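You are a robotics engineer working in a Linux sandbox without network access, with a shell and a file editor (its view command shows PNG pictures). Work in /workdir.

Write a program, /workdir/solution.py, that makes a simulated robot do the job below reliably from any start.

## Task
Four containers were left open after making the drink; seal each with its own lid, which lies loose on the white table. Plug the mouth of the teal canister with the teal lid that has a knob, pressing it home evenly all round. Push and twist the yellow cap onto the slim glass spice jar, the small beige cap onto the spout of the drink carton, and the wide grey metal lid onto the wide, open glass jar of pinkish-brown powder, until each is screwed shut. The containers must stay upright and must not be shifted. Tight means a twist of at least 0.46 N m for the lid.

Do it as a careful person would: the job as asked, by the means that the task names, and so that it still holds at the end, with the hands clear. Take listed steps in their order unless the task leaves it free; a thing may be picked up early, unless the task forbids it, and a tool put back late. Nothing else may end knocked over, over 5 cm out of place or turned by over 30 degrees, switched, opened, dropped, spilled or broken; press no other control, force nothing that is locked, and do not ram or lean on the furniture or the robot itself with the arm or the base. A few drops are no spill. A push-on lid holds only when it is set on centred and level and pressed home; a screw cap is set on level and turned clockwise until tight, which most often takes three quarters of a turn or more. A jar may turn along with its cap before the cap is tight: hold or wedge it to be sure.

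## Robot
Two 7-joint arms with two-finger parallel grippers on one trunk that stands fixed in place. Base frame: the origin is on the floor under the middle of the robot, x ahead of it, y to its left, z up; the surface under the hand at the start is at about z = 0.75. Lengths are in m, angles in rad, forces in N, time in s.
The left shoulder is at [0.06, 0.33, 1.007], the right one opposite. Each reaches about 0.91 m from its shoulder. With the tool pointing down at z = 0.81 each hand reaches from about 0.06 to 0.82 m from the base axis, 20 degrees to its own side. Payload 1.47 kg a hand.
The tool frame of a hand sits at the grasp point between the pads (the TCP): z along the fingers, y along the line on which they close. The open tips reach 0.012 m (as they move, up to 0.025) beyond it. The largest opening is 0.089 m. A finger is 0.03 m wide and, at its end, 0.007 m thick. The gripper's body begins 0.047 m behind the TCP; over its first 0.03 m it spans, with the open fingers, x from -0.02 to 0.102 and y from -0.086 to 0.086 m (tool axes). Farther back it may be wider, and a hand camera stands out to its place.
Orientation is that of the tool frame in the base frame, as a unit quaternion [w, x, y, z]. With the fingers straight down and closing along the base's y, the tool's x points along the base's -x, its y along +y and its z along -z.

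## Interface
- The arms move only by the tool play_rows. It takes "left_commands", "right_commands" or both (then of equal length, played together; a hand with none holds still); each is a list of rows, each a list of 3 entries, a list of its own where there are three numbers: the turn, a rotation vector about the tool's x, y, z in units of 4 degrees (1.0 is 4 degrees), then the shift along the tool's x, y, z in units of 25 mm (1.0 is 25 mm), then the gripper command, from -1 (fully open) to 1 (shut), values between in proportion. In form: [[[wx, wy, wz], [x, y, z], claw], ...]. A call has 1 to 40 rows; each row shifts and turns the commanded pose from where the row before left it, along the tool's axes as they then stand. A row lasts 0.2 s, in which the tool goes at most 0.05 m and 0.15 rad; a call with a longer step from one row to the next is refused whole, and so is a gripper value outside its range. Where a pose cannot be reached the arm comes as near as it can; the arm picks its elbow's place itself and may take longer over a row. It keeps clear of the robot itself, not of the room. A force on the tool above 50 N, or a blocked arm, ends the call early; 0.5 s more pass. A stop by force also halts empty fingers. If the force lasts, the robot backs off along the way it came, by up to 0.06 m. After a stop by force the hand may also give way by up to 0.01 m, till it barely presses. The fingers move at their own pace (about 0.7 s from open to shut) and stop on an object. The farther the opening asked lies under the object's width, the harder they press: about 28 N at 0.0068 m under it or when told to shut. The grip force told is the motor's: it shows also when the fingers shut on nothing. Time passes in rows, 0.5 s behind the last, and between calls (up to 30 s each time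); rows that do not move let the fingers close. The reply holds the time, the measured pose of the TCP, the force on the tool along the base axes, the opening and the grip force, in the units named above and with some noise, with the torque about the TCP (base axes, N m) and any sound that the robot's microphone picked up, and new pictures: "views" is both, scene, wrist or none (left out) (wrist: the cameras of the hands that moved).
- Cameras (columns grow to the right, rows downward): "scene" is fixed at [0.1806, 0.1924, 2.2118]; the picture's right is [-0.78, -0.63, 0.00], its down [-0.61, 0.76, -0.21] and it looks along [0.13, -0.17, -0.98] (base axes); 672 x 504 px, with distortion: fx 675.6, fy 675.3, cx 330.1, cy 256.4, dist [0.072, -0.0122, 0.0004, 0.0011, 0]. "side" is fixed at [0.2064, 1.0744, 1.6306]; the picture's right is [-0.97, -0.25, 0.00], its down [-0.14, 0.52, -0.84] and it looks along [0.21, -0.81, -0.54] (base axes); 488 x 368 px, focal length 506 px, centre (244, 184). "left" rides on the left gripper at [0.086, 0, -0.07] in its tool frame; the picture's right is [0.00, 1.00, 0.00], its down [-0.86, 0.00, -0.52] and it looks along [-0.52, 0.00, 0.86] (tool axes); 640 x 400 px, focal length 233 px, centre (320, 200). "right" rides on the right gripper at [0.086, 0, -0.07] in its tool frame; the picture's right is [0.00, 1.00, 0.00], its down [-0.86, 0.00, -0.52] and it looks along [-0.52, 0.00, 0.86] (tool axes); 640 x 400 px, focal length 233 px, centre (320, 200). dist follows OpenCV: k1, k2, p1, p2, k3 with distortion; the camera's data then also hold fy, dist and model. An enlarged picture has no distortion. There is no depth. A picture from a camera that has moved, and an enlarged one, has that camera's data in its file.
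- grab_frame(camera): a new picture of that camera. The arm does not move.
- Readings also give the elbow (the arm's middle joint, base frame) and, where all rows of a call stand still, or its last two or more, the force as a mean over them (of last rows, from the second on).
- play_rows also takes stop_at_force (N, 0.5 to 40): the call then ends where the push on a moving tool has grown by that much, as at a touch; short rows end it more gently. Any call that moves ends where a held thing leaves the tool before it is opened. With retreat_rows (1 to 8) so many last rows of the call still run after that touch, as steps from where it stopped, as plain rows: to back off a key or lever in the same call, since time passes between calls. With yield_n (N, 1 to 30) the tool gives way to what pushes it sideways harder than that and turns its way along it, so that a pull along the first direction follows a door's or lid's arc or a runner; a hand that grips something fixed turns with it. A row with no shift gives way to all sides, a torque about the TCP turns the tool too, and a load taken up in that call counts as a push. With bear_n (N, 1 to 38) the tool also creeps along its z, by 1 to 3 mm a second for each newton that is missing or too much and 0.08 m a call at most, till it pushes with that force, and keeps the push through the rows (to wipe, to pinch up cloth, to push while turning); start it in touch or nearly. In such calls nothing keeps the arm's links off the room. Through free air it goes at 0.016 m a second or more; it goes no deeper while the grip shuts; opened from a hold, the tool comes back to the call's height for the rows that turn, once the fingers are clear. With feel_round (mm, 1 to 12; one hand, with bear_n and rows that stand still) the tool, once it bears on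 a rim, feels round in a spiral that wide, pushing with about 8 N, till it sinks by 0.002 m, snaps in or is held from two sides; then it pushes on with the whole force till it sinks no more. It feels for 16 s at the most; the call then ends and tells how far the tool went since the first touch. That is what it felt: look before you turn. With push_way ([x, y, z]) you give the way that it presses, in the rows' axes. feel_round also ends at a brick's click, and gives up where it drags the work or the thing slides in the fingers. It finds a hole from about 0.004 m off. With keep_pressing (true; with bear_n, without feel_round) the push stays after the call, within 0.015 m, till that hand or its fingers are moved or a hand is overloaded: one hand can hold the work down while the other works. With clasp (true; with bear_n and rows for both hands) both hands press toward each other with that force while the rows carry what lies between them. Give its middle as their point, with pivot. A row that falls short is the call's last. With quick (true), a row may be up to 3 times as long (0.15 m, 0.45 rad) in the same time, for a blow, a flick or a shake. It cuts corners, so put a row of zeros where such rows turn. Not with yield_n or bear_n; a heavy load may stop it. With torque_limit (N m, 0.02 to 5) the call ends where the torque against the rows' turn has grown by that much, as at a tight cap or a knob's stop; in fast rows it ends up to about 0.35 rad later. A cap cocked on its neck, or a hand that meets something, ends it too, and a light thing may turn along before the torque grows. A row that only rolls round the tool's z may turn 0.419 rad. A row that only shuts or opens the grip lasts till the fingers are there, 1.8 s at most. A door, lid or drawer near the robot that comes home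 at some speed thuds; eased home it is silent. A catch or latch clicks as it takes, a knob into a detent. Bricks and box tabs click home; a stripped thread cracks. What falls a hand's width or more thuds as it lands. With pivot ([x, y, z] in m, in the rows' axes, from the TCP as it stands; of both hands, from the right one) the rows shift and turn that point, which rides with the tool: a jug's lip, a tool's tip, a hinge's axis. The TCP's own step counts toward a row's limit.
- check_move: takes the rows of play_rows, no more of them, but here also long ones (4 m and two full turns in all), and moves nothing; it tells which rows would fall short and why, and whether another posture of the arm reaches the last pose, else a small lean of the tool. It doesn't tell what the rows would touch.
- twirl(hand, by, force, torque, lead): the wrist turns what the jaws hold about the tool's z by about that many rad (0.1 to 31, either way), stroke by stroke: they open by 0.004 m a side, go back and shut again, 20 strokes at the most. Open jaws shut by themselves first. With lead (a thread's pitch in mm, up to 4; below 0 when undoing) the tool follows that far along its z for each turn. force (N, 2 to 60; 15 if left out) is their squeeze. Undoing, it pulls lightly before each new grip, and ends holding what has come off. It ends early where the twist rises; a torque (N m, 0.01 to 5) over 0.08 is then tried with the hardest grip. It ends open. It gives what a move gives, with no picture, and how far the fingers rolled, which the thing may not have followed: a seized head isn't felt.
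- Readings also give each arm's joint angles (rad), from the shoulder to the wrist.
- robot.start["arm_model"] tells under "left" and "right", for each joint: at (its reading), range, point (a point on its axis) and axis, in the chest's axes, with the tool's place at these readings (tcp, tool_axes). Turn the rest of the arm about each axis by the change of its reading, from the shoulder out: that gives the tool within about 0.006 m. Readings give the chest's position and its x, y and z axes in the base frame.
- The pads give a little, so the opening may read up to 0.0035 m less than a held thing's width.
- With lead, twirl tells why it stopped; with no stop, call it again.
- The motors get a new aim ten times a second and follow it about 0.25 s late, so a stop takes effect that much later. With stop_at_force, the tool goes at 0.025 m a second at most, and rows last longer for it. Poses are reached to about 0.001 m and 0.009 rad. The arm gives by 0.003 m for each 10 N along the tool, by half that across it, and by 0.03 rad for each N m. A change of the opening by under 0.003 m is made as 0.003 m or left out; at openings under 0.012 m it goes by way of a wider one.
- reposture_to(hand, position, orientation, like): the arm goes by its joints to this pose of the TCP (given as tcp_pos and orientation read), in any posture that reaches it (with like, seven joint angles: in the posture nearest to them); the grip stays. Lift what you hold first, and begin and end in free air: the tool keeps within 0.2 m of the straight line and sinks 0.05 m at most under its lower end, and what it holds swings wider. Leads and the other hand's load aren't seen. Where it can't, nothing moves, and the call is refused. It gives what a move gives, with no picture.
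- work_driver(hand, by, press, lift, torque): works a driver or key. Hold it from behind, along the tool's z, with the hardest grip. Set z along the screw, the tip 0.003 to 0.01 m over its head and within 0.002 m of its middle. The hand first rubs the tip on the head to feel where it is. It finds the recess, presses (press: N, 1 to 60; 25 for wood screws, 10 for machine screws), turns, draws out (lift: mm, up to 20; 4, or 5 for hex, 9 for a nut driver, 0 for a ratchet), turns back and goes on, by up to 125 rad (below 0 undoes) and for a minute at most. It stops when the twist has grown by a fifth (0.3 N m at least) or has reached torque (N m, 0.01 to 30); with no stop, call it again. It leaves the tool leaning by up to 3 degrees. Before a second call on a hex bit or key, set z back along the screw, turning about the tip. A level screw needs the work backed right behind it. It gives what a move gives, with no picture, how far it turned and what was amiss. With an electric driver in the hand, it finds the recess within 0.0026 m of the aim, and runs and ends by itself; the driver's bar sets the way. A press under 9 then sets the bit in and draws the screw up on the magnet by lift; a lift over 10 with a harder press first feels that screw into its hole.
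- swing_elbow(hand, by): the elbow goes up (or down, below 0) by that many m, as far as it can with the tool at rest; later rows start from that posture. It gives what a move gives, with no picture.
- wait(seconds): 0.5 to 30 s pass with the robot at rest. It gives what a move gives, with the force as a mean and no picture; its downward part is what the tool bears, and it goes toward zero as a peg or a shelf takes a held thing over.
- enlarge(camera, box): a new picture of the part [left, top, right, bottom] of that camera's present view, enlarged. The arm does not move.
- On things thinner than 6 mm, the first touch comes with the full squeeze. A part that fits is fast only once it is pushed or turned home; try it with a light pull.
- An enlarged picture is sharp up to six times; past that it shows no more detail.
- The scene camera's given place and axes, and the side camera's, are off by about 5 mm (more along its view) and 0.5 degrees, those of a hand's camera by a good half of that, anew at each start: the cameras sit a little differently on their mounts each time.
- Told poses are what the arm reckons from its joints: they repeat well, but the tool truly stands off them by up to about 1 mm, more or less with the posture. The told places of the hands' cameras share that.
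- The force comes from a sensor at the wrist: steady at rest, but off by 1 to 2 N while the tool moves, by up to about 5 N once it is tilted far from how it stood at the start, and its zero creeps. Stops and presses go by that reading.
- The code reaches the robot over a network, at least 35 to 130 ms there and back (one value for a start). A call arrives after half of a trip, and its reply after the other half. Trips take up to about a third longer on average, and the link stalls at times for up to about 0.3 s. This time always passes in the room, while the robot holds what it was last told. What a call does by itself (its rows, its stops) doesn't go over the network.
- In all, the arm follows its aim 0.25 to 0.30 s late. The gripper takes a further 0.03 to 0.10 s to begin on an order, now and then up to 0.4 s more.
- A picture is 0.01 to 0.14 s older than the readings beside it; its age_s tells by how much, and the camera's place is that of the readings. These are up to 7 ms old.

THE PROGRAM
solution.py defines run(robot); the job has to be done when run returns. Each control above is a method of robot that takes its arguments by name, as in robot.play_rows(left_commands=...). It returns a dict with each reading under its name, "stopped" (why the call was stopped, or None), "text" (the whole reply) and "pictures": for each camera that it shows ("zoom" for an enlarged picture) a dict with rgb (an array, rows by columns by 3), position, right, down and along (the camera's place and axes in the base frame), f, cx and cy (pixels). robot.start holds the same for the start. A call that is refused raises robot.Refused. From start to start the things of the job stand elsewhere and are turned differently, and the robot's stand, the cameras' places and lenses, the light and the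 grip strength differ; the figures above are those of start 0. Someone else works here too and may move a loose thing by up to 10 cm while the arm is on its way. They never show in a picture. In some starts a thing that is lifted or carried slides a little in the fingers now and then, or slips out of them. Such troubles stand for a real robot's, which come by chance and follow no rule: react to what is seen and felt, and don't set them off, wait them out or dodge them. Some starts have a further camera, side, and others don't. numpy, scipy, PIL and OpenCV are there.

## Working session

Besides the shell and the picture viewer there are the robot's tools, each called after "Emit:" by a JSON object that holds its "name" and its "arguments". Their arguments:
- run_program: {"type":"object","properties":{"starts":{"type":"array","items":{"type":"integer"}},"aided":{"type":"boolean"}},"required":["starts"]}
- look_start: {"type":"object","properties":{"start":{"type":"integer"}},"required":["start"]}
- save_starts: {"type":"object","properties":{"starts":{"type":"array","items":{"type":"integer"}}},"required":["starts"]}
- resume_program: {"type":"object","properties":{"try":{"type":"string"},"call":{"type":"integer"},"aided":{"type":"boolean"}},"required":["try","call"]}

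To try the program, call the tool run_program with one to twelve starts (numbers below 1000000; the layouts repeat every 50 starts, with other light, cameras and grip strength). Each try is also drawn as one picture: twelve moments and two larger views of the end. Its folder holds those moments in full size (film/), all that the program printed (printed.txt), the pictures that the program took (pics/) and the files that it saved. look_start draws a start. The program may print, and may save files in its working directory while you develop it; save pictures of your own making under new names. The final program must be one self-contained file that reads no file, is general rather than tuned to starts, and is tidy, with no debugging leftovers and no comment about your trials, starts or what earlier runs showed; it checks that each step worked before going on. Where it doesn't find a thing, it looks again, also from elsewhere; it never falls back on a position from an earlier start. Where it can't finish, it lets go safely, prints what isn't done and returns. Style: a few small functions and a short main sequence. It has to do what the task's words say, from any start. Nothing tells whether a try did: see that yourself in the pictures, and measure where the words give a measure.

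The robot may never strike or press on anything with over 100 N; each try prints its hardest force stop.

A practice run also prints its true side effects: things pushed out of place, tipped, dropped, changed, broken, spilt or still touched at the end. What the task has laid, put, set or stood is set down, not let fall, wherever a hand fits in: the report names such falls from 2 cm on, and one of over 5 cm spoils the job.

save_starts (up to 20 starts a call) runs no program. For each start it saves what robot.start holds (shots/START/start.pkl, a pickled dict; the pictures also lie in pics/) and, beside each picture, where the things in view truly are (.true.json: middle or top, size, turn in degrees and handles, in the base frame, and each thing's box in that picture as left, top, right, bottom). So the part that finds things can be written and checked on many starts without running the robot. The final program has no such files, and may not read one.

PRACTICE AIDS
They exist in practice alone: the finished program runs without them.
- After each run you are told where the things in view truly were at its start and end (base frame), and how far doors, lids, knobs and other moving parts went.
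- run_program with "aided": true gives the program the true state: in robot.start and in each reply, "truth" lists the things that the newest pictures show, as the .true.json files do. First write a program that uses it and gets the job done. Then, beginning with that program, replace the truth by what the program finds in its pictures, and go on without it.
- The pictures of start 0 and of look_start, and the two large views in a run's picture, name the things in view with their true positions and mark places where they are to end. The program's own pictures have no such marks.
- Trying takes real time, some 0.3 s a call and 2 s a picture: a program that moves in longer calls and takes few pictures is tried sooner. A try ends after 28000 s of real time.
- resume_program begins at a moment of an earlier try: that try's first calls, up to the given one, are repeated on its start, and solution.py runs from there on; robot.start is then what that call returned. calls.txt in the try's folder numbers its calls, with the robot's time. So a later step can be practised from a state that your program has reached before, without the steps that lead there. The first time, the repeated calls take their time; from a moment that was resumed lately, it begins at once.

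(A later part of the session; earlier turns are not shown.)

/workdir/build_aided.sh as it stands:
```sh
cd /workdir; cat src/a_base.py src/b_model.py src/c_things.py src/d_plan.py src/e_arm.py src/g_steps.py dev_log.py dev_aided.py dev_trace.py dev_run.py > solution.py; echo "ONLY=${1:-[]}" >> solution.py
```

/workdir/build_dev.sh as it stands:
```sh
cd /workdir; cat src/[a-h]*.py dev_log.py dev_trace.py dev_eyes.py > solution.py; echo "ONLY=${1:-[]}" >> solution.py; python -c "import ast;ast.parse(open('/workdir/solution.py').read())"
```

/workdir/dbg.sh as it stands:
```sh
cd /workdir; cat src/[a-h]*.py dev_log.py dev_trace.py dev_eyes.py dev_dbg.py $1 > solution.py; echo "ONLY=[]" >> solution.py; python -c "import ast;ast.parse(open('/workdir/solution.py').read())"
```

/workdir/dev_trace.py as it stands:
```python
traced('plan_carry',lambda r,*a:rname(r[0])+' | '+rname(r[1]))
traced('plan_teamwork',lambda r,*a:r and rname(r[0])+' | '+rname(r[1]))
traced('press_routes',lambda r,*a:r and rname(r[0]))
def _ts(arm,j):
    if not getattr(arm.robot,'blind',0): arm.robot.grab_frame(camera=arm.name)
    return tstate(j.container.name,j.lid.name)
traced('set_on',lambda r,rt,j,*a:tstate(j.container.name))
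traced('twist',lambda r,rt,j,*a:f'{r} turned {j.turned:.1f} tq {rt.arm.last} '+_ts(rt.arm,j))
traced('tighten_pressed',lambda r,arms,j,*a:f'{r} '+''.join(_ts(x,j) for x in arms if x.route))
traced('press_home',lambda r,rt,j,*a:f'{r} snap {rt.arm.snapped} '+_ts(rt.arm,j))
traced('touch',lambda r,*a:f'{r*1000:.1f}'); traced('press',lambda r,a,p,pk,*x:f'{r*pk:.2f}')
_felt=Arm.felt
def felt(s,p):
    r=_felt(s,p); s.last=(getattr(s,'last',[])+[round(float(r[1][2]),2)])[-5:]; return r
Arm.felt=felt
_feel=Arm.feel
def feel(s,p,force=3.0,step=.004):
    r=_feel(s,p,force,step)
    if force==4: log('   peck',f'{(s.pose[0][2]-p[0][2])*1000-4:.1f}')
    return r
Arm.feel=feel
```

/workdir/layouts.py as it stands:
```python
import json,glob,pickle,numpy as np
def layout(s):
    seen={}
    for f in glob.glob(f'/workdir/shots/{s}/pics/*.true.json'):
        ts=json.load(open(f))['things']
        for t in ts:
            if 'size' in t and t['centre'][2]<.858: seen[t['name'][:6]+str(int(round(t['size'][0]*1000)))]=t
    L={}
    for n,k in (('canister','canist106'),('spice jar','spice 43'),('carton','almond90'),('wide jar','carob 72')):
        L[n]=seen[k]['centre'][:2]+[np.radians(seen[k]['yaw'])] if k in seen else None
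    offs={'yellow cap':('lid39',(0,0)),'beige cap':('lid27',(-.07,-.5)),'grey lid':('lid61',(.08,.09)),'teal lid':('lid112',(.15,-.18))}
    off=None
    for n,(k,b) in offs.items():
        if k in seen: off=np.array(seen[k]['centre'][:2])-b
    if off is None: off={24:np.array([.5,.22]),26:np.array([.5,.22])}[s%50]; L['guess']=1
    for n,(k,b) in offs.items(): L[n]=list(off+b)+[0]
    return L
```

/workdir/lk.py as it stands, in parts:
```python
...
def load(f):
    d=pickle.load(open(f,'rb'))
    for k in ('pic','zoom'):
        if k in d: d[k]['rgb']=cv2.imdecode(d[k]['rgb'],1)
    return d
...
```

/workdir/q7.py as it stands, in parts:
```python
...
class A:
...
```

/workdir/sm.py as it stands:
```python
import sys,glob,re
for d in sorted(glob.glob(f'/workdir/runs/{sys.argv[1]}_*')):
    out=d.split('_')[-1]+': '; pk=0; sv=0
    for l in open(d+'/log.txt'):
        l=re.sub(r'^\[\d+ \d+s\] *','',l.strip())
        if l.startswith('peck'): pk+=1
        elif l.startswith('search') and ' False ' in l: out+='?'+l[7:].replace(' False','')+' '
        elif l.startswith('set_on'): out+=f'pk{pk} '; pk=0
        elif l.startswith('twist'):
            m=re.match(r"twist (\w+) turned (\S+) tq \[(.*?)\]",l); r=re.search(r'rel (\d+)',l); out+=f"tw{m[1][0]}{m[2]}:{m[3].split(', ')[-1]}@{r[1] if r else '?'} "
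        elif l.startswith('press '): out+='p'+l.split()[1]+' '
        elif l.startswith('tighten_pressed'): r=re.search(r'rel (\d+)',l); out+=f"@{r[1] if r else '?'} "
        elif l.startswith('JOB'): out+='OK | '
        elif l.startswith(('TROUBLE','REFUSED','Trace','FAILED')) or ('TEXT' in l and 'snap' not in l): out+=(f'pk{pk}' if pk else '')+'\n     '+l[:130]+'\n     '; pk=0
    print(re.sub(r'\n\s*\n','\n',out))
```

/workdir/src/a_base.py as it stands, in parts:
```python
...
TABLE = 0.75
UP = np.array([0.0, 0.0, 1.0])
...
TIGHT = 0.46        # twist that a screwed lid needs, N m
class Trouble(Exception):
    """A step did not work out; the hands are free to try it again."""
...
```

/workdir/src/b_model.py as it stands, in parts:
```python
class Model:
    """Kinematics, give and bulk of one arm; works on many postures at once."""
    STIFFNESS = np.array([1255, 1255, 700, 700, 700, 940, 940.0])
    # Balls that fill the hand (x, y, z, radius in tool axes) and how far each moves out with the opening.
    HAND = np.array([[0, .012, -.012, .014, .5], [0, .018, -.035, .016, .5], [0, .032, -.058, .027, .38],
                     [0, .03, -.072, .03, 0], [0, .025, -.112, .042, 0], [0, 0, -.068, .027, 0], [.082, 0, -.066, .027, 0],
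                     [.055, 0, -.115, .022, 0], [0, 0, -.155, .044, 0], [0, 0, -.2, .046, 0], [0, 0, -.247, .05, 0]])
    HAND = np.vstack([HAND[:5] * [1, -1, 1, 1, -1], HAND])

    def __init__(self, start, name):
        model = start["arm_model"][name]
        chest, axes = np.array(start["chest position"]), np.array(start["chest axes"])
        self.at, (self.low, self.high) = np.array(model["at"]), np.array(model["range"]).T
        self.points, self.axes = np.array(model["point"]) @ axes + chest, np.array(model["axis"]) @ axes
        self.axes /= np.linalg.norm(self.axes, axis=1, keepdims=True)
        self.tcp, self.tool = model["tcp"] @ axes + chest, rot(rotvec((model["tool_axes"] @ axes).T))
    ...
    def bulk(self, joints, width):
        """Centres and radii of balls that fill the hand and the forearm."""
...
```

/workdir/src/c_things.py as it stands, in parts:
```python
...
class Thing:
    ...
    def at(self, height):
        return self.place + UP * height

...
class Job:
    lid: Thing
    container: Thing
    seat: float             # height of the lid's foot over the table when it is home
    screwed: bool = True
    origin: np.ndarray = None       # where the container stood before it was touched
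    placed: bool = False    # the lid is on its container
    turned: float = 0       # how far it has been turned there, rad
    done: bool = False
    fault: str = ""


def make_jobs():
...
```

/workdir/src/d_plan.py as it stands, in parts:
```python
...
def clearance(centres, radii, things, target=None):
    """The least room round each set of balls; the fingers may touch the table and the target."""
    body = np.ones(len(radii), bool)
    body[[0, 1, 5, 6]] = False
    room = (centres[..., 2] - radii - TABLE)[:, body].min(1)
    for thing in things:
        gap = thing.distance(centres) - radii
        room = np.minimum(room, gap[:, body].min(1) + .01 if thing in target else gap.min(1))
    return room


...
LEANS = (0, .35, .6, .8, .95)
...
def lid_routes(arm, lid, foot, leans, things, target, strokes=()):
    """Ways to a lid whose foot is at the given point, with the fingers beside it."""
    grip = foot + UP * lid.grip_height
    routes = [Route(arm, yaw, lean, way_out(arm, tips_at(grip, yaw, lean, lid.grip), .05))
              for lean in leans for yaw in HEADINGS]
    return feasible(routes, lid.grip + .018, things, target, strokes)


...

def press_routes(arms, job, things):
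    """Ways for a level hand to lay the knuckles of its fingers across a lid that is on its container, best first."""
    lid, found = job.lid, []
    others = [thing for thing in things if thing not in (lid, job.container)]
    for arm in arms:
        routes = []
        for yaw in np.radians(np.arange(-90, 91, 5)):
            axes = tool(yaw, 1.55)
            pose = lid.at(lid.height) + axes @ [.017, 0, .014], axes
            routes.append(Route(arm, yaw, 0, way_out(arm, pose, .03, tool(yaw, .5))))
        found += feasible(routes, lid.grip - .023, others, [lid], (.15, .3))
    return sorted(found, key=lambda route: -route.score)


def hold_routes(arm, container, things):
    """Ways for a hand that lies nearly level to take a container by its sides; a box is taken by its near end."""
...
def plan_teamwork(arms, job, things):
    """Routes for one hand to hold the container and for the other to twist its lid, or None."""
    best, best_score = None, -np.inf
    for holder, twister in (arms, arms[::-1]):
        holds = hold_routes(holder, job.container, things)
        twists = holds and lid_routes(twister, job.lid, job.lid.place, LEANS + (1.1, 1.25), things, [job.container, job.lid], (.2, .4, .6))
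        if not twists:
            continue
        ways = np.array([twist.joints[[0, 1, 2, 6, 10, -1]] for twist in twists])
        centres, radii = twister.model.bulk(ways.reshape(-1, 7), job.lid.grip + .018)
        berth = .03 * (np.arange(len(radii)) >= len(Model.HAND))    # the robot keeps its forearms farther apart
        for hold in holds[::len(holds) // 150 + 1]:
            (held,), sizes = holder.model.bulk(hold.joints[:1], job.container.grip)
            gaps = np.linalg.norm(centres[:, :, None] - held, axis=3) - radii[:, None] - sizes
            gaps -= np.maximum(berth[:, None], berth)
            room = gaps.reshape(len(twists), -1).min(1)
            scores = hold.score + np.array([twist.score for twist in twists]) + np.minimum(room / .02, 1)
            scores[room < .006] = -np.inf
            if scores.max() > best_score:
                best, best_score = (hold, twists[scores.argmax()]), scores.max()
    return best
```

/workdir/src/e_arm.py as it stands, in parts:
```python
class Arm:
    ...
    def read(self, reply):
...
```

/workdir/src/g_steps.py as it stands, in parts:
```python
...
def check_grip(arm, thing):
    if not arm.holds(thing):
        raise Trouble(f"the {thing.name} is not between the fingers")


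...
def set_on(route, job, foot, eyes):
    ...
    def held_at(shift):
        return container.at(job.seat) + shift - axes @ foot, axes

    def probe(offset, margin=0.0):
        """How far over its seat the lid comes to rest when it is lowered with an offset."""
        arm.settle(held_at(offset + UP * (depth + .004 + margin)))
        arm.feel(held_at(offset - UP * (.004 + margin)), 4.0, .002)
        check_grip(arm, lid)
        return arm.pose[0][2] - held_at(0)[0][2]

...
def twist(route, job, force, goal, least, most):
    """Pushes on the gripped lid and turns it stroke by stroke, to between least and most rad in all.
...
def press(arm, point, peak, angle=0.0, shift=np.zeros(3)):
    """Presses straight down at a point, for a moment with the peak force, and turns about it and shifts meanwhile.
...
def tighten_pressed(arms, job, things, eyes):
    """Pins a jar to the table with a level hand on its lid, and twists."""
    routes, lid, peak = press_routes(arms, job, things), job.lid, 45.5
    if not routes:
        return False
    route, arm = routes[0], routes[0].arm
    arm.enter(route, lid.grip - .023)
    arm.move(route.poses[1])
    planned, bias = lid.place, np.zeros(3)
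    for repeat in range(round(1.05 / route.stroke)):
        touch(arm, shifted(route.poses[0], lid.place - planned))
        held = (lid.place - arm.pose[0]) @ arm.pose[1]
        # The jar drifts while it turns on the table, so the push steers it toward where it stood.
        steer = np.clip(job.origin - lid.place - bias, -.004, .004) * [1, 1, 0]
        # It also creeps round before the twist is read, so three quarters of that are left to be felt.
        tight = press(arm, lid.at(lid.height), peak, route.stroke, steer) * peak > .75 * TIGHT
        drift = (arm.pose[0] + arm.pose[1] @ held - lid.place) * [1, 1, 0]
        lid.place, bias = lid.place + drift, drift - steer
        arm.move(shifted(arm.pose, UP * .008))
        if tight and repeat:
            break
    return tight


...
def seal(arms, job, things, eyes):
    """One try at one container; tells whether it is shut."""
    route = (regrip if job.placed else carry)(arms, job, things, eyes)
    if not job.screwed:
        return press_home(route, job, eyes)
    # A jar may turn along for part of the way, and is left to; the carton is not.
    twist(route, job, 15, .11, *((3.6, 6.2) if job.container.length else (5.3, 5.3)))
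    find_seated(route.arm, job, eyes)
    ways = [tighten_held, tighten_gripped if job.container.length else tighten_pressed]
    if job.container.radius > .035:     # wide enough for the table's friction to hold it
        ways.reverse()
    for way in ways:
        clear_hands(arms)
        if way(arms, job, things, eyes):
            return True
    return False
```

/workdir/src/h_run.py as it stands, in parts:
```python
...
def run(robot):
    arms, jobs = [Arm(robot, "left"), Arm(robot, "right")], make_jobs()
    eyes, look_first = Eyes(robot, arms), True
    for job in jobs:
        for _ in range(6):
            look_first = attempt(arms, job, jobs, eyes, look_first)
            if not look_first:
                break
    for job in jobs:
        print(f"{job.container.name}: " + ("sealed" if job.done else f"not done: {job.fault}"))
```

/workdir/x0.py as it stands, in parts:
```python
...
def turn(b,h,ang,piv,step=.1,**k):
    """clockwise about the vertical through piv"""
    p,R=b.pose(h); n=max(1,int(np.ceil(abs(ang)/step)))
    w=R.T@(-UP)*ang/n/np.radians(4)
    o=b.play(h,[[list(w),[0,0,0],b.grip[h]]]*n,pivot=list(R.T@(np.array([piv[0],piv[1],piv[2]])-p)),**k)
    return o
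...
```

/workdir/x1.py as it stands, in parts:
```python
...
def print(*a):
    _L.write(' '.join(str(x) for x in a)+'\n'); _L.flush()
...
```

View /workdir/v/m.png

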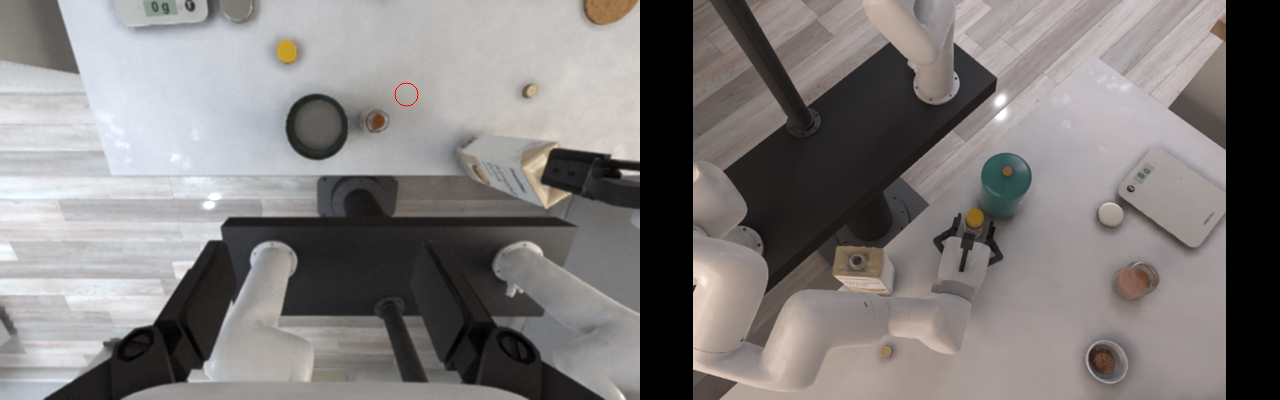

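```bash
cd /workdir; python - <<'E'
s=open('src/b_model.py').read()
s=s.replace("""                     [0, .03, -.072, .03, 0], [0, .025, -.112, .042, 0], [0, 0, -.068, .027, 0], [.082, 0, -.066, .027, 0],
                     [.055, 0, -.115, .022, 0], [0, 0, -.155, .044, 0], [0, 0, -.2, .046, 0], [0, 0, -.247, .05, 0]])
    HAND = np.vstack([HAND[:5] * [1, -1, 1, 1, -1], HAND])""","""                     [0, .03, -.072, .03, 0], [0, .025, -.112, .042, 0], [-.026, .018, -.098, .028, 0],
                     [0, 0, -.068, .027, 0], [.082, 0, -.066, .027, 0], [.055, 0, -.115, .022, 0],
                     [0, 0, -.155, .044, 0], [0, 0, -.2, .046, 0], [0, 0, -.247, .05, 0]])
    HAND = np.vstack([HAND[:6] * [1, -1, 1, 1, -1], HAND])""")
open('src/b_model.py','w').write(s)
s=open('src/d_plan.py').read()
s=s.replace("""    body = np.ones(len(radii), bool)
    body[[0, 1, 5, 6]] = False
""","""    body = radii > .02
""")
open('src/d_plan.py','w').write(s)
s=open('dev_trace.py').read().replace("rt.arm.last}","getattr(rt.arm,\"last\",[0])}")
open('dev_trace.py','w').write(s)
s=open('sm.py').read().replace("elif l.startswith('twist'):","elif l.startswith('twist '):")
open('sm.py','w').write(s)
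E
for r in runs/041_* runs/044_*; do echo -n "${r#*_}: "; awk '/JOB beige/{f=1} f' $r/log.txt | grep -E "\] (press |press_routes|touch|tighten_pressed)" | sed -E 's/^\[[^]]*\] //; s/press_routes //; s/press /p/; s/touch /t/; s/tighten_pressed (\w).*/\1/' | tr '\n' ' '; echo; done; cat p5.py; cat q7.py
```

```text
start1: 
start11: l y-65 l0 s0.3 0.9 t-1.1 p0.21 t-0.8 p0.40 T 
start2: l y-65 l0 s0.3 1.0 t-1.2 p0.30 t-1.0 p0.30 t-1.1 p0.35 T 
start3: l y-50 l0 s0.3 0.9 t-1.3 p0.12 t-1.4 p0.27 t-1.6 p0.59 T 
start6: l y-40 l0 s0.3 0.9 t-1.3 p0.10 t-1.3 p0.24 t-1.1 p0.50 T 
start8: l y-40 l0 s0.1 0.7 t-0.8 p-0.04 t-1.0 p-0.01 t-0.9 p0.02 F 
start1: 
start14: 
start17: l y-70 l0 s0.3 0.9 t-0.7 p0.34 t-1.0 p0.52 T 
start18: l y-55 l0 s0.3 0.9 t-0.9 p0.56 t-1.0 p0.55 T 
start19: l y-55 l0 s0.3 0.9 t-1.6 p0.43 t-1.6 p0.45 T 
start2: l y-65 l0 s0.3 1.0 t-1.0 p0.17 t-1.1 p0.11 t-1.1 p0.28 t-1.0 p0.43 T 
start4: l y-50 l0 s0.1 0.5 t-1.2 p0.16 t-1.2 p0.50 T 
start8: l y-40 l0 s0.1 0.8 t-0.8 p0.30 t-1.1 p0.38 T 
import time,sys
exec(''.join(open(f'src/{n}.py').read() for n in ('a_base','b_model','c_things','d_plan')))
from layouts import *
class A:
    def __init__(s,st,n): s.name=n; s.model=Model(st,n); s.barred=[]
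CL=[('dish',.27,-.175,.045,.03),('mug',.35,-.31,.05,.1),('handle',.35,-.37,.02,.09),('syrup',.47,-.12,.04,.18),('almond',.44,.19,.04,.115),('green',.36,.33,.045,.11),('bowl',.46,-.44,.08,.07),('bdish',.24,-.57,.045,.03)]
for s in map(int,sys.argv[1:]):
    st=pickle.load(open(f'shots/{s}/start.pkl','rb')); L=layout(s); arms=[A(st,'left'),A(st,'right')]
    jobs=make_jobs(); things=[t for j in jobs for t in (j.lid,j.container)]
    for t in things: t.place=np.r_[L[t.name][:2],TABLE]; t.yaw=L[t.name][2]
    y=np.r_[L['yellow cap'][:2],TABLE]
    cl=[Thing(n,r,h,0,0,0,y+[a,b,0]) for n,a,b,r,h in CL]+[Thing('scale',.085,.022,0,0,.11,y+[.15,.275,0])]
    out=f'{s:2d} '; t0=time.time()
    def f(r,w):
        c,rad=r.arm.model.bulk(r.joints,w); g=[((t.distance(c)-rad).min(),t.name) for t in cl]; g=min(g)
        return f'{r.arm.name[0]}{r.lean:.2f}/{r.score:.1f}'+(f' !{g[1]}{g[0]*1000:.0f}' if g[0]<.02 else '')
    for j in jobs:
        try: a,b=plan_carry(arms,j,things); out+=f'| {f(a,j.lid.grip+.018)} {f(b,j.lid.grip+.018)} '
        except Trouble: out+='| NOCARRY '
        j.lid.place=j.container.at(j.seat)
        if j.screwed:
            tw=plan_teamwork(arms,j,things)
            if tw: out+=f'H{f(tw[0],min(OPEN,j.container.grip+.025))} {f(tw[1],j.lid.grip+.018)} '
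            elif not j.container.length: r=press_routes(arms,j,things); out+=f'P{f(r[0],j.lid.grip-.023)} s{r[0].stroke} ' if r else 'NOPRESS'
            else: out+='SOLO '
    print(out,flush=True)
import sys,time
exec(''.join(open(f'src/{n}.py').read() for n in ('a_base','b_model','c_things','d_plan')))
from layouts import *
class A:
    def __init__(s,st,n): s.name=n; s.model=Model(st,n); s.barred=[]
for s,k in ((20,1),(26,1),(15,1),(1,1),(12,1),(10,2),(26,2)):
    d=glob.glob(f'runs/03[65]_start{s}/survey_01.pkl')
    st=pickle.load(open(f'shots/{s}/start.pkl','rb')); arms=[A(st,'left'),A(st,'right')]; L=layout(s)
    jobs=make_jobs(); things=[t for j in jobs for t in (j.lid,j.container)]
    for t in things:
        t.place=np.r_[L[t.name][:2],TABLE]; t.yaw=L[t.name][2]
        if d: T=pickle.load(open(d[0],'rb'))['truth']; t.place[:2]=T[t.name]['centre'][:2]
    for j in jobs[:k+1]: j.lid.place=j.container.at(j.seat)
    j=jobs[k]; t0=time.time(); print(s,k,[(t.name[:4],*np.round(t.place[:2],2).tolist()) for t in things[1::2]+things[6:7]])
    for a in arms:
        H=hold_routes(a,j.container,things); T=lid_routes(a,j.lid,j.lid.place,LEANS+(1.1,1.25),things,[j.container,j.lid],(.2,.4,.6))
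        print('  ',a.name,'holds',len(H),sorted({round(np.degrees(h.yaw)) for h in H}),sorted({h.lean for h in H}),'twists',len(T),sorted({h.lean for h in T}))
    r=plan_teamwork(arms,j,things); print('  ',r and [(x.arm.name,round(np.degrees(x.yaw)),x.lean,round(x.score,2),round(x.poses[0][0][2],3)) for x in r],round(time.time()-t0))
```

```bash
cd /workdir; python - <<'E'
s=open('src/g_steps.py').read()
s=s.replace("""    planned, bias = lid.place, np.zeros(3)
    for repeat in range(round(1.05 / route.stroke)):
""","""    planned, bias, tight = lid.place, np.zeros(3), False
    for _ in range(round(1.8 / route.stroke)):
""")
s=s.replace("""        # It also creeps round before the twist is read, so three quarters of that are left to be felt.
        tight = press(arm, lid.at(lid.height), peak, route.stroke, steer) * peak > .75 * TIGHT
""","""        torque = press(arm, lid.at(lid.height), peak, route.stroke, steer) * peak
""")
s=s.replace("""        if tight and repeat:
            break
    return tight
""","""        if tight:       # that was one more twist to make sure
            break
        tight = torque > .75 * TIGHT        # the jar creeps round a little before the twist is read
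    return tight
""")
s=s.replace("""    # A jar may turn along for part of the way, and is left to; the carton is not.
    twist(route, job, 15, .11, *((3.6, 6.2) if job.container.length else (5.3, 5.3)))
""","""    # A loose jar turns along before any rise of the twist can be felt, so its lid gets three quarters of a turn.
    twist(route, job, 15, .11, *((3.6, 6.2) if job.container.length else (4.6, 4.6)))
""")
s=s.replace("""        arm.feel(held_at(offset - UP * (.004 + margin)), 4.0, .002)
        check_grip(arm, lid)
""","""        arm.feel(held_at(offset - UP * (.007 + margin)), 4.0, .002)
        if not arm.stopped:
            container.missed.append(container.place)
            raise Trouble(f"there is no {container.name} under the {lid.name}")
        check_grip(arm, lid)
""")
open('src/g_steps.py','w').write(s)
s=open('dev_trace.py').read().replace("*1000-4:","*1000-7:")
open('dev_trace.py','w').write(s)
E
sed -i 's/for s,k in ((20,1).*/for s,k in eval(sys.argv[1]):/' q7.py; python q7.py "((9,1),(15,1),(26,1),(9,2),(10,2),(26,2),(13,2))"
```

```text
Traceback (most recent call last):
  File "/workdir/q7.py", line 12, in <module>
    if d: T=pickle.load(open(d[0],'rb'))['truth']; t.place[:2]=T[t.name]['centre'][:2]
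                                                               ~^^^^^^^^
KeyError: 'teal lid'
```

```bash
cd /workdir; sed -i "s/t.place\[:2\]=T\[t.name\]\['centre'\]\[:2\]/t.place[:2]=T[t.name]['centre'][:2] if t.name in T else t.place[:2]/" q7.py; python q7.py "((9,1),(15,1),(26,1),(9,2),(10,2),(26,2),(13,2))"
```

```text
9 1 [('cani', 0.48, -0.13), ('spic', 0.83, 0.23), ('cart', 0.8, -0.28), ('wide', 0.8, 0.12), ('grey', 0.72, 0.26)]
   left holds 100 [-70, -60, -50, -40, -30, -20, -10] [0.95, 1.1, 1.25, 1.4] twists 145 [0.35, 0.6, 0.8, 0.95, 1.1, 1.25]
   right holds 0 [] [] twists 0 []
   None 2
15 1 [('cani', 0.38, -0.03), ('spic', 0.85, 0.17), ('cart', 0.45, -0.37), ('wide', 0.73, 0.16), ('grey', 0.66, 0.31)]
   left holds 0 [] [] twists 81 [0.6, 0.8, 0.95, 1.1]
   right holds 0 [] [] twists 0 []
   None 1
26 1 [('cani', 0.46, 0.02), ('spic', 0.73, 0.21), ('cart', 0.39, -0.26), ('wide', 0.79, 0.34), ('grey', 0.66, 0.31)]
   left holds 112 [-50, -40, -30, -20, -10, 0, 10, 20, 30, 40] [0.95, 1.1, 1.25] twists 254 [0, 0.35, 0.6, 0.8, 0.95, 1.1, 1.25]
   right holds 0 [] [] twists 17 [0.8, 0.95]
   None 2
9 2 [('cani', 0.48, -0.13), ('spic', 0.83, 0.23), ('cart', 0.8, -0.28), ('wide', 0.8, 0.12), ('grey', 0.72, 0.26)]
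   left holds 0 [] [] twists 0 []
   right holds 44 [-33] [0.7, 0.9, 1.1, 1.3] twists 174 [0.35, 0.6, 0.8, 0.95, 1.1, 1.25]
   None 1
10 2 [('cani', 0.38, -0.02), ('spic', 0.53, 0.15), ('cart', 0.35, -0.33), ('wide', 0.69, 0.32), ('grey', 0.6, 0.31)]
   left holds 0 [] [] twists 107 [0.35, 0.6, 0.8, 0.95, 1.1, 1.25]
   right holds 12 [-177] [0.7, 0.9] twists 465 [0, 0.35, 0.6, 0.8, 0.95, 1.1, 1.25]
   None 2
26 2 [('cani', 0.46, 0.02), ('spic', 0.73, 0.21), ('cart', 0.39, -0.26), ('wide', 0.79, 0.34), ('grey', 0.66, 0.31)]
   left holds 0 [] [] twists 147 [0.35, 0.6, 0.8, 0.95, 1.1, 1.25]
   right holds 3 [186] [0.7] twists 467 [0, 0.35, 0.6, 0.8, 0.95, 1.1, 1.25]
   None 2
13 2 [('cani', 0.49, -0.13), ('spic', 0.48, 0.12), ('cart', 0.73, -0.27), ('wide', 0.75, 0.27), ('grey', 0.62, 0.26)]
   left holds 14 [-25] [0.9, 1.1] twists 16 [1.1, 1.25]
   right holds 43 [-25] [0.7, 0.9, 1.1, 1.3] twists 224 [0.35, 0.6, 0.8, 0.95, 1.1, 1.25]
   [('left', -25, 1.1, np.float64(0.04), np.float64(0.92)), ('right', 0, 0.35, np.float64(1.13), np.float64(0.976))] 2
```

```bash
cd /workdir
cat > q8.py <<'E'
exec(open('q7.py').read().split('for s,k in')[0])
def setup(s,k):
    st=pickle.load(open(f'shots/{s}/start.pkl','rb')); arms=[A(st,'left'),A(st,'right')]; L=layout(s)
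    jobs=make_jobs(); things=[t for j in jobs for t in (j.lid,j.container)]
    for t in things: t.place=np.r_[L[t.name][:2],TABLE]; t.yaw=L[t.name][2]
    for j in jobs[:k+1]: j.lid.place=j.container.at(j.seat)
    return arms,jobs[k],things
def rooms(arms,job,things):
  for holder, twister in (arms, arms[::-1]):
    holds = hold_routes(holder, job.container, things)
    twists = holds and lid_routes(twister, job.lid, job.lid.place, LEANS + (1.1, 1.25,1.4), things, [job.container, job.lid], (.2, .4, .6))
    if not twists: continue
    ways = np.array([twist.joints[[0, 1, 2, 6, 10, -1]] for twist in twists])
    centres, radii = twister.model.bulk(ways.reshape(-1, 7), job.lid.grip + .018)
    berth = .03 * (np.arange(len(radii)) >= len(Model.HAND)); out=[]
    for hold in holds:
        (held,), sizes = holder.model.bulk(hold.joints[:1], job.container.grip)
        gaps = np.linalg.norm(centres[:, :, None] - held, axis=3) - radii[:, None] - sizes-np.maximum(berth[:, None], berth)
        g=gaps.reshape(len(twists),-1); i=g.min(1).argmax(); out.append((round(g[i].min(),3),holder.name,round(np.degrees(hold.yaw)),hold.lean,hold.poses[0][0][2].round(3),round(np.degrees(twists[i].yaw)),twists[i].lean,np.unravel_index(g[i].argmin(),(6,len(radii),len(radii)))))
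    for o in sorted(out,key=lambda o:-o[0])[:2]: print('   ',*[np.array(x).tolist() for x in o])
if __name__=='__main__':
  for s,k in eval(sys.argv[1]): print(s,k); rooms(*setup(s,k))
E
python q8.py "((26,1),(10,2),(26,2))"
```

```text
26 1
    0.008 left -50 1.4 0.807 70 0.95 [0, 0, 13]
    0.008 left -50 1.4 0.807 70 0.95 [0, 0, 13]
10 2
    -0.007 right -177 0.9 0.92 300 1.25 [3, 13, 20]
    -0.008 right -177 0.9 0.92 300 1.25 [3, 13, 20]
26 2
    0.005 right 186 0.7 0.92 320 1.25 [3, 13, 20]
    0.005 right 186 0.7 0.92 320 1.25 [3, 13, 20]
```

```bash
cd /workdir; python - <<'E'
s=open('src/d_plan.py').read()
old=s[s.index("        berth = .03 *"):s.index("            if scores.max() > best_score")]
new='''        forearm = np.arange(len(radii)) >= len(Model.HAND)
        berth = .015 * (forearm[:, None] | forearm)     # the robot keeps farther from its forearms
        for hold in holds[::len(holds) // 150 + 1]:
            (held,), sizes = holder.model.bulk(hold.joints[:1], job.container.grip)
            gaps = np.linalg.norm(centres[:, :, None] - held, axis=3) - radii[:, None] - sizes
            least, room = ((gaps - part * berth).reshape(len(twists), -1).min(1) for part in (1, 2))
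            scores = hold.score + np.array([twist.score for twist in twists]) + np.minimum(room / .02, 1) - (room < .006)
            scores[least < .004] = -np.inf
'''
s=s.replace(old,new)
open('src/d_plan.py','w').write(s)
s=open('src/c_things.py').read()
s=s.replace("    done: bool = False\n","    tries: int = 0\n    done: bool = False\n")
open('src/c_things.py','w').write(s)
s=open('src/g_steps.py').read()
s=s.replace("""    if job.container.radius > .035:     # wide enough for the table's friction to hold it
        ways.reverse()
""","""    if (job.container.radius > .035) != (job.tries > 4):    # the table's friction holds a wide jar, or is the last resort
        ways.reverse()
""")
open('src/g_steps.py','w').write(s)
s=open('src/h_run.py').read()
s=s.replace("""        for _ in range(6):
""","""        for job.tries in range(1, 7):
""")
open('src/h_run.py','w').write(s)
E
sh build_dev.sh; python q7.py "((26,1),(10,2),(26,2),(1,1))" | grep -v "holds\|cani"
```

```text
   None 2
   [('right', -177, 0.9, np.float64(0.13), np.float64(0.92)), ('left', 300, 1.25, np.float64(-0.23), np.float64(0.97))] 1
   [('right', 186, 0.7, np.float64(-0.11), np.float64(0.92)), ('left', 320, 1.25, np.float64(-0.08), np.float64(0.97))] 1
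   [('left', 20, 1.4, np.float64(-0.46), np.float64(0.807)), ('right', 140, 1.1, np.float64(0.68), np.float64(0.862))] 4
```

Emit:
{"name": "run_program", "arguments": {"starts": [10,26,14,1,9,15,12,29,0,7,13,16], "aided": true}}

```text
start 10: the program ran to its end; ended at 1179 s after 928 calls; force stops 0; side effects: none; picture: runs/048_start10/film.png
truly, at the start (base frame, m): canister middle [0.378, -0.023, 0.817], turned -150.0 degrees; spice jar middle [0.528, 0.149, 0.8], turned -8.0 degrees; almond drink carton middle [0.352, -0.326, 0.851], turned -177.0 degrees; carob jar middle [0.69, 0.325, 0.801], turned 180.0 degrees; lid middle [0.519, 0.22, 0.759], turned -90.0 degrees; lid middle [0.449, -0.28, 0.755], turned -90.0 degrees; lid middle [0.599, 0.31, 0.757], turned -90.0 degrees
truly, at the end (base frame, m): canister middle [0.378, -0.023, 0.817], turned -150.0 degrees; spice jar middle [0.525, 0.157, 0.8], turned -74.0 degrees; almond drink carton middle [0.351, -0.328, 0.851], turned -177.0 degrees; carob jar middle [0.69, 0.326, 0.801], turned 140.0 degrees; lid middle [0.351, -0.328, 0.951], turned -9.0 degrees
truly, parts that move: kitchen scale tare button slides from 0 (shut) to 2 (open) mm: -0 at the start, -0 to -0 on the way, -0 at the end
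canister: sealed
spice jar: sealed
carton: sealed
wide jar: sealed

start 26: the program ran to its end; ended at 855 s after 511 calls; force stops 0; side effects: none; picture: runs/048_start26/film.png
truly, at the start (base frame, m): canister middle [0.463, 0.017, 0.817], turned -55.0 degrees; spice jar middle [0.729, 0.208, 0.8], turned -137.0 degrees; almond drink carton middle [0.389, -0.264, 0.851], turned 6.0 degrees; carob jar middle [0.786, 0.343, 0.801], turned -66.0 degrees
truly, at the end (base frame, m): canister middle [0.463, 0.017, 0.817], turned -55.0 degrees; spice jar middle [0.731, 0.208, 0.8], turned 127.0 degrees; almond drink carton middle [0.389, -0.262, 0.851], turned 5.0 degrees; carob jar middle [0.786, 0.342, 0.801], turned -168.0 degrees; lid middle [0.389, -0.262, 0.951], turned 30.0 degrees
truly, parts that move: kitchen scale tare button slides from 0 (shut) to 2 (open) mm: -0 at the start, -0 to -0 on the way, -0 at the end; syrup bottle flip lid turns from 0 (shut) to 150 (open) degrees: -0 at the start, -0 to -0 on the way, -0 at the end
canister: sealed
spice jar: not done: the yellow cap is on, but did not prove to be tight
carton: sealed
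wide jar: not done: the grey lid is on, but did not prove to be tight

start 14: the program ran to its end; ended at 615 s after 394 calls; force stops 0; side effects: none; picture: runs/048_start14/film.png
truly, at the start (base frame, m): canister middle [0.369, -0.117, 0.817], turned 66.0 degrees; spice jar middle [0.358, 0.09, 0.8], turned -123.0 degrees; almond drink carton middle [0.597, -0.121, 0.851], turned 5.0 degrees; carob jar middle [0.674, 0.381, 0.801], turned 51.0 degrees; lid middle [0.497, 0.27, 0.759], turned -90.0 degrees; lid middle [0.427, -0.23, 0.755], turned -90.0 degrees
truly, at the end (base frame, m): canister middle [0.369, -0.117, 0.817], turned 66.0 degrees; spice jar middle [0.357, 0.092, 0.8], turned -145.0 degrees; almond drink carton middle [0.594, -0.121, 0.851], turned -27.0 degrees; carob jar middle [0.674, 0.382, 0.801], turned 13.0 degrees
truly, parts that move: syrup bottle flip lid turns from 0 (shut) to 150 (open) degrees: -0 at the start, -0 to -0 on the way, -0 at the end; kitchen scale tare button slides from 0 (shut) to 2 (open) mm: -0 at the start, -0 to -0 on the way, -0 at the end
canister: sealed
spice jar: sealed
carton: sealed
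wide jar: sealed

start 1: the program ran to its end; ended at 671 s after 430 calls; force stops 0; side effects: none; picture: runs/048_start1/film.png
truly, at the start (base frame, m): canister middle [0.412, 0.208, 0.817], turned 117.0 degrees; spice jar middle [0.422, 0.096, 0.8], turned 167.0 degrees; almond drink carton middle [0.344, -0.147, 0.851], turned -139.0 degrees; carob jar middle [0.762, 0.26, 0.801], turned 161.0 degrees; lid middle [0.55, 0.268, 0.759], turned -90.0 degrees; lid middle [0.48, -0.232, 0.755], turned -90.0 degrees; lid middle [0.63, 0.358, 0.757], turned -90.0 degrees
truly, at the end (base frame, m): canister middle [0.411, 0.208, 0.817], turned 117.0 degrees; spice jar middle [0.42, 0.097, 0.8], turned 146.0 degrees; almond drink carton middle [0.344, -0.142, 0.851], turned -164.0 degrees; carob jar middle [0.765, 0.262, 0.801], turned 125.0 degrees; lid middle [0.344, -0.142, 0.951], turned 135.0 degrees; lid middle [0.411, 0.208, 0.894], turned -90.0 degrees
truly, parts that move: kitchen scale tare button slides from 0 (shut) to 2 (open) mm: -0 at the start, -0 to -0 on the way, -0 at the end; syrup bottle flip lid turns from 0 (shut) to 150 (open) degrees: -0 at the start, -0 to -0 on the way, -0 at the end
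canister: sealed
spice jar: sealed
carton: sealed
wide jar: sealed

start 9: the program ran to its end; ended at 711 s after 446 calls; force stops 0; side effects: none; picture: runs/048_start9/film.png
truly, at the start (base frame, m): canister middle [0.478, -0.133, 0.817], turned 120.0 degrees; spice jar middle [0.83, 0.232, 0.8], turned -39.0 degrees; almond drink carton middle [0.801, -0.284, 0.851], turned -33.0 degrees; carob jar middle [0.8, 0.119, 0.801], turned 40.0 degrees; lid middle [0.639, 0.17, 0.759], turned -90.0 degrees
truly, at the end (base frame, m): canister middle [0.477, -0.133, 0.817], turned 120.0 degrees; spice jar middle [0.827, 0.23, 0.8], turned -136.0 degrees; almond drink carton middle [0.8, -0.285, 0.851], turned -33.0 degrees; carob jar middle [0.798, 0.119, 0.801], turned 1.0 degrees
truly, parts that move: kitchen scale tare button slides from 0 (shut) to 2 (open) mm: -0 at the start, -0 to -0 on the way, -0 at the end; syrup bottle flip lid turns from 0 (shut) to 150 (open) degrees: -0 at the start, -0 to -0 on the way, -0 at the end
canister: sealed
spice jar: not done: the yellow cap is on, but did not prove to be tight
carton: not done: the beige cap is on, but did not prove to be tight
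wide jar: sealed

start 15: the program ran to its end; ended at 2561 s after 2007 calls; force stops 0; side effects: none; picture: runs/048_start15/film.png
truly, at the start (base frame, m): canister middle [0.376, -0.03, 0.817], turned 179.0 degrees; spice jar middle [0.847, 0.168, 0.8], turned 129.0 degrees; almond drink carton middle [0.447, -0.372, 0.851], turned -77.0 degrees; carob jar middle [0.728, 0.155, 0.801], turned -92.0 degrees; lid middle [0.584, 0.22, 0.759], turned -90.0 degrees
truly, at the end (base frame, m): canister middle [0.377, -0.031, 0.817], turned 178.0 degrees; spice jar middle [0.849, 0.167, 0.8], turned 130.0 degrees; almond drink carton middle [0.447, -0.372, 0.851], turned -77.0 degrees; carob jar middle [0.731, 0.154, 0.801], turned 74.0 degrees; lid middle [0.447, -0.372, 0.951], turned 72.0 degrees
truly, parts that move: syrup bottle flip lid turns from 0 (shut) to 150 (open) degrees: -0 at the start, -0 to -0 on the way, -0 at the end; kitchen scale tare button slides from 0 (shut) to 2 (open) mm: -0 at the start, -0 to -0 on the way, -0 at the end
canister: sealed
spice jar: not done: the yellow cap does not go onto the spice jar
carton: sealed
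wide jar: sealed

start 12: the program ran to its end; ended at 1520 s after 813 calls; force stops 0; side effects: none; picture: runs/048_start12/film.png
truly, at the start (base frame, m): canister middle [0.435, -0.016, 0.817], turned -130.0 degrees; spice jar middle [0.643, -0.049, 0.8], turned 13.0 degrees; almond drink carton middle [0.739, -0.122, 0.851], turned -12.0 degrees; carob jar middle [0.904, 0.248, 0.801], turned 152.0 degrees; lid middle [0.48, -0.236, 0.755], turned -90.0 degrees; lid middle [0.55, 0.264, 0.759], turned -90.0 degrees
truly, at the end (base frame, m): canister middle [0.435, -0.016, 0.817], turned -130.0 degrees; spice jar middle [0.645, -0.049, 0.8], turned -14.0 degrees; almond drink carton middle [0.739, -0.121, 0.851], turned -13.0 degrees; carob jar middle [0.907, 0.252, 0.801], turned 99.0 degrees
truly, parts that move: kitchen scale tare button slides from 0 (shut) to 2 (open) mm: -0 at the start, -0 to -0 on the way, -0 at the end; syrup bottle flip lid turns from 0 (shut) to 150 (open) degrees: -0 at the start, -0 to -0 on the way, -0 at the end
canister: not done: the teal lid is not to be seen
spice jar: sealed
carton: sealed
wide jar: sealed

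start 29: the program ran to its end; ended at 1341 s after 924 calls; force stops 0; side effects: carob jar/cap on the floor; carob jar/cap was dropped, not set down; picture: runs/048_start29/film.png
truly, at the start (base frame, m): canister middle [0.333, 0.112, 0.817], turned 154.0 degrees; spice jar middle [0.773, 0.198, 0.8], turned 106.0 degrees; almond drink carton middle [0.366, -0.032, 0.851], turned -142.0 degrees; carob jar middle [0.933, 0.316, 0.801], turned 1.0 degrees; lid middle [0.537, 0.27, 0.759], turned -90.0 degrees
truly, at the end (base frame, m): canister middle [0.333, 0.112, 0.817], turned 154.0 degrees; spice jar middle [0.77, 0.195, 0.8], turned 87.0 degrees; almond drink carton middle [0.364, -0.03, 0.851], turned -145.0 degrees; carob jar middle [0.933, 0.315, 0.801], turned 3.0 degrees
truly, parts that move: syrup bottle flip lid turns from 0 (shut) to 150 (open) degrees: -0 at the start, -0 to -0 on the way, -0 at the end; kitchen scale tare button slides from 0 (shut) to 2 (open) mm: -0 at the start, -0 to -0 on the way, -0 at the end
canister: sealed
spice jar: sealed
carton: sealed
wide jar: not done: the grey lid is not where it was seen before

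start 0: the program ran to its end; ended at 652 s after 436 calls; force stops 0; side effects: none; picture: runs/048_start0/film.png
truly, at the start (base frame, m): canister middle [0.563, -0.198, 0.817], turned -97.0 degrees; spice jar middle [0.28, 0.123, 0.8], turned 157.0 degrees; almond drink carton middle [0.264, -0.053, 0.851], turned -117.0 degrees; carob jar middle [0.785, 0.1, 0.801], turned -1.0 degrees; lid middle [0.345, -0.28, 0.755], turned -90.0 degrees; lid middle [0.415, 0.22, 0.759], turned -90.0 degrees
truly, at the end (base frame, m): canister middle [0.563, -0.198, 0.817], turned -97.0 degrees; spice jar middle [0.279, 0.136, 0.8], turned 94.0 degrees; almond drink carton middle [0.26, -0.053, 0.851], turned -126.0 degrees; carob jar middle [0.786, 0.102, 0.801], turned -56.0 degrees
truly, parts that move: syrup bottle flip lid turns from 0 (shut) to 150 (open) degrees: -0 at the start, -0 to -0 on the way, -0 at the end; kitchen scale tare button slides from 0 (shut) to 2 (open) mm: -0 at the start, -0 to -0 on the way, -0 at the end
canister: sealed
spice jar: sealed
carton: sealed
wide jar: sealed

start 7: the program ran to its end; ended at 544 s after 354 calls; force stops 0; side effects: none; picture: runs/048_start7/film.png
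truly, at the start (base frame, m): canister middle [0.429, 0.097, 0.817], turned -124.0 degrees; spice jar middle [0.47, 0.294, 0.8], turned 143.0 degrees; almond drink carton middle [0.37, -0.197, 0.851], turned -152.0 degrees; carob jar middle [0.729, 0.206, 0.801], turned 45.0 degrees; lid middle [0.55, 0.251, 0.759], turned -90.0 degrees; lid middle [0.63, 0.341, 0.757], turned -90.0 degrees; kitchen scale tare button middle [0.622, 0.44, 0.769], slid to -0.0 (shut 0.0, open 0.002)
truly, at the end (base frame, m): canister middle [0.429, 0.097, 0.817], turned -124.0 degrees; spice jar middle [0.467, 0.293, 0.8], turned 123.0 degrees; almond drink carton middle [0.367, -0.198, 0.851], turned -168.0 degrees; carob jar middle [0.73, 0.206, 0.801], turned -38.0 degrees; lid middle [0.367, -0.198, 0.951], turned -86.0 degrees; lid middle [0.467, 0.293, 0.845], turned 14.0 degrees
truly, parts that move: kitchen scale tare button slides from 0 (shut) to 2 (open) mm: -0 at the start, -0 to -0 on the way, -0 at the end; syrup bottle flip lid turns from 0 (shut) to 150 (open) degrees: -0 at the start, -0 to -0 on the way, -0 at the end
canister: sealed
spice jar: sealed
carton: not done: the beige cap is on, but did not prove to be tight
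wide jar: sealed

start 13: the program ran to its end; ended at 740 s after 478 calls; force stops 0; side effects: none; picture: runs/048_start13/film.png
truly, at the start (base frame, m): canister middle [0.492, -0.129, 0.817], turned 121.0 degrees; spice jar middle [0.477, 0.118, 0.8], turned -101.0 degrees; almond drink carton middle [0.726, -0.273, 0.851], turned -25.0 degrees; carob jar middle [0.75, 0.271, 0.801], turned -102.0 degrees; lid middle [0.468, -0.33, 0.755], turned -90.0 degrees
truly, at the end (base frame, m): canister middle [0.491, -0.129, 0.817], turned 122.0 degrees; spice jar middle [0.476, 0.116, 0.8], turned -119.0 degrees; almond drink carton middle [0.723, -0.275, 0.851], turned -24.0 degrees; carob jar middle [0.749, 0.269, 0.801], turned 156.0 degrees
truly, parts that move: kitchen scale tare button slides from 0 (shut) to 2 (open) mm: -0 at the start, -0 to -0 on the way, -0 at the end; syrup bottle flip lid turns from 0 (shut) to 150 (open) degrees: -0 at the start, -0 to -0 on the way, -0 at the end
canister: sealed
spice jar: sealed
carton: sealed
wide jar: sealed

start 16: the program ran to its end; ended at 737 s after 516 calls; force stops 0; side effects: none; picture: runs/048_start16/film.png
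truly, at the start (base frame, m): canister middle [0.381, -0.007, 0.817], turned -160.0 degrees; spice jar middle [0.643, 0.334, 0.8], turned -106.0 degrees; almond drink carton middle [0.372, -0.162, 0.851], turned 9.0 degrees; carob jar middle [0.806, 0.233, 0.801], turned -63.0 degrees; lid middle [0.45, 0.269, 0.759], turned -90.0 degrees; lid middle [0.38, -0.231, 0.755], turned -90.0 degrees; lid middle [0.53, 0.359, 0.757], turned -90.0 degrees; kitchen scale tare button middle [0.522, 0.441, 0.769], slid to -0.0 (shut 0.0, open 0.002); lid middle [0.6, 0.089, 0.772], turned -90.0 degrees
truly, at the end (base frame, m): canister middle [0.382, -0.008, 0.817], turned -160.0 degrees; spice jar middle [0.643, 0.335, 0.8], turned -135.0 degrees; almond drink carton middle [0.372, -0.16, 0.851], turned -2.0 degrees; carob jar middle [0.807, 0.232, 0.801], turned -117.0 degrees; lid middle [0.372, -0.16, 0.951], turned 23.0 degrees
truly, parts that move: kitchen scale tare button slides from 0 (shut) to 2 (open) mm: -0 at the start, -0 to -0 on the way, -0 at the end; syrup bottle flip lid turns from 0 (shut) to 150 (open) degrees: -0 at the start, -0 to -0 on the way, -0 at the end
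canister: sealed
spice jar: sealed
carton: sealed
wide jar: sealed
```

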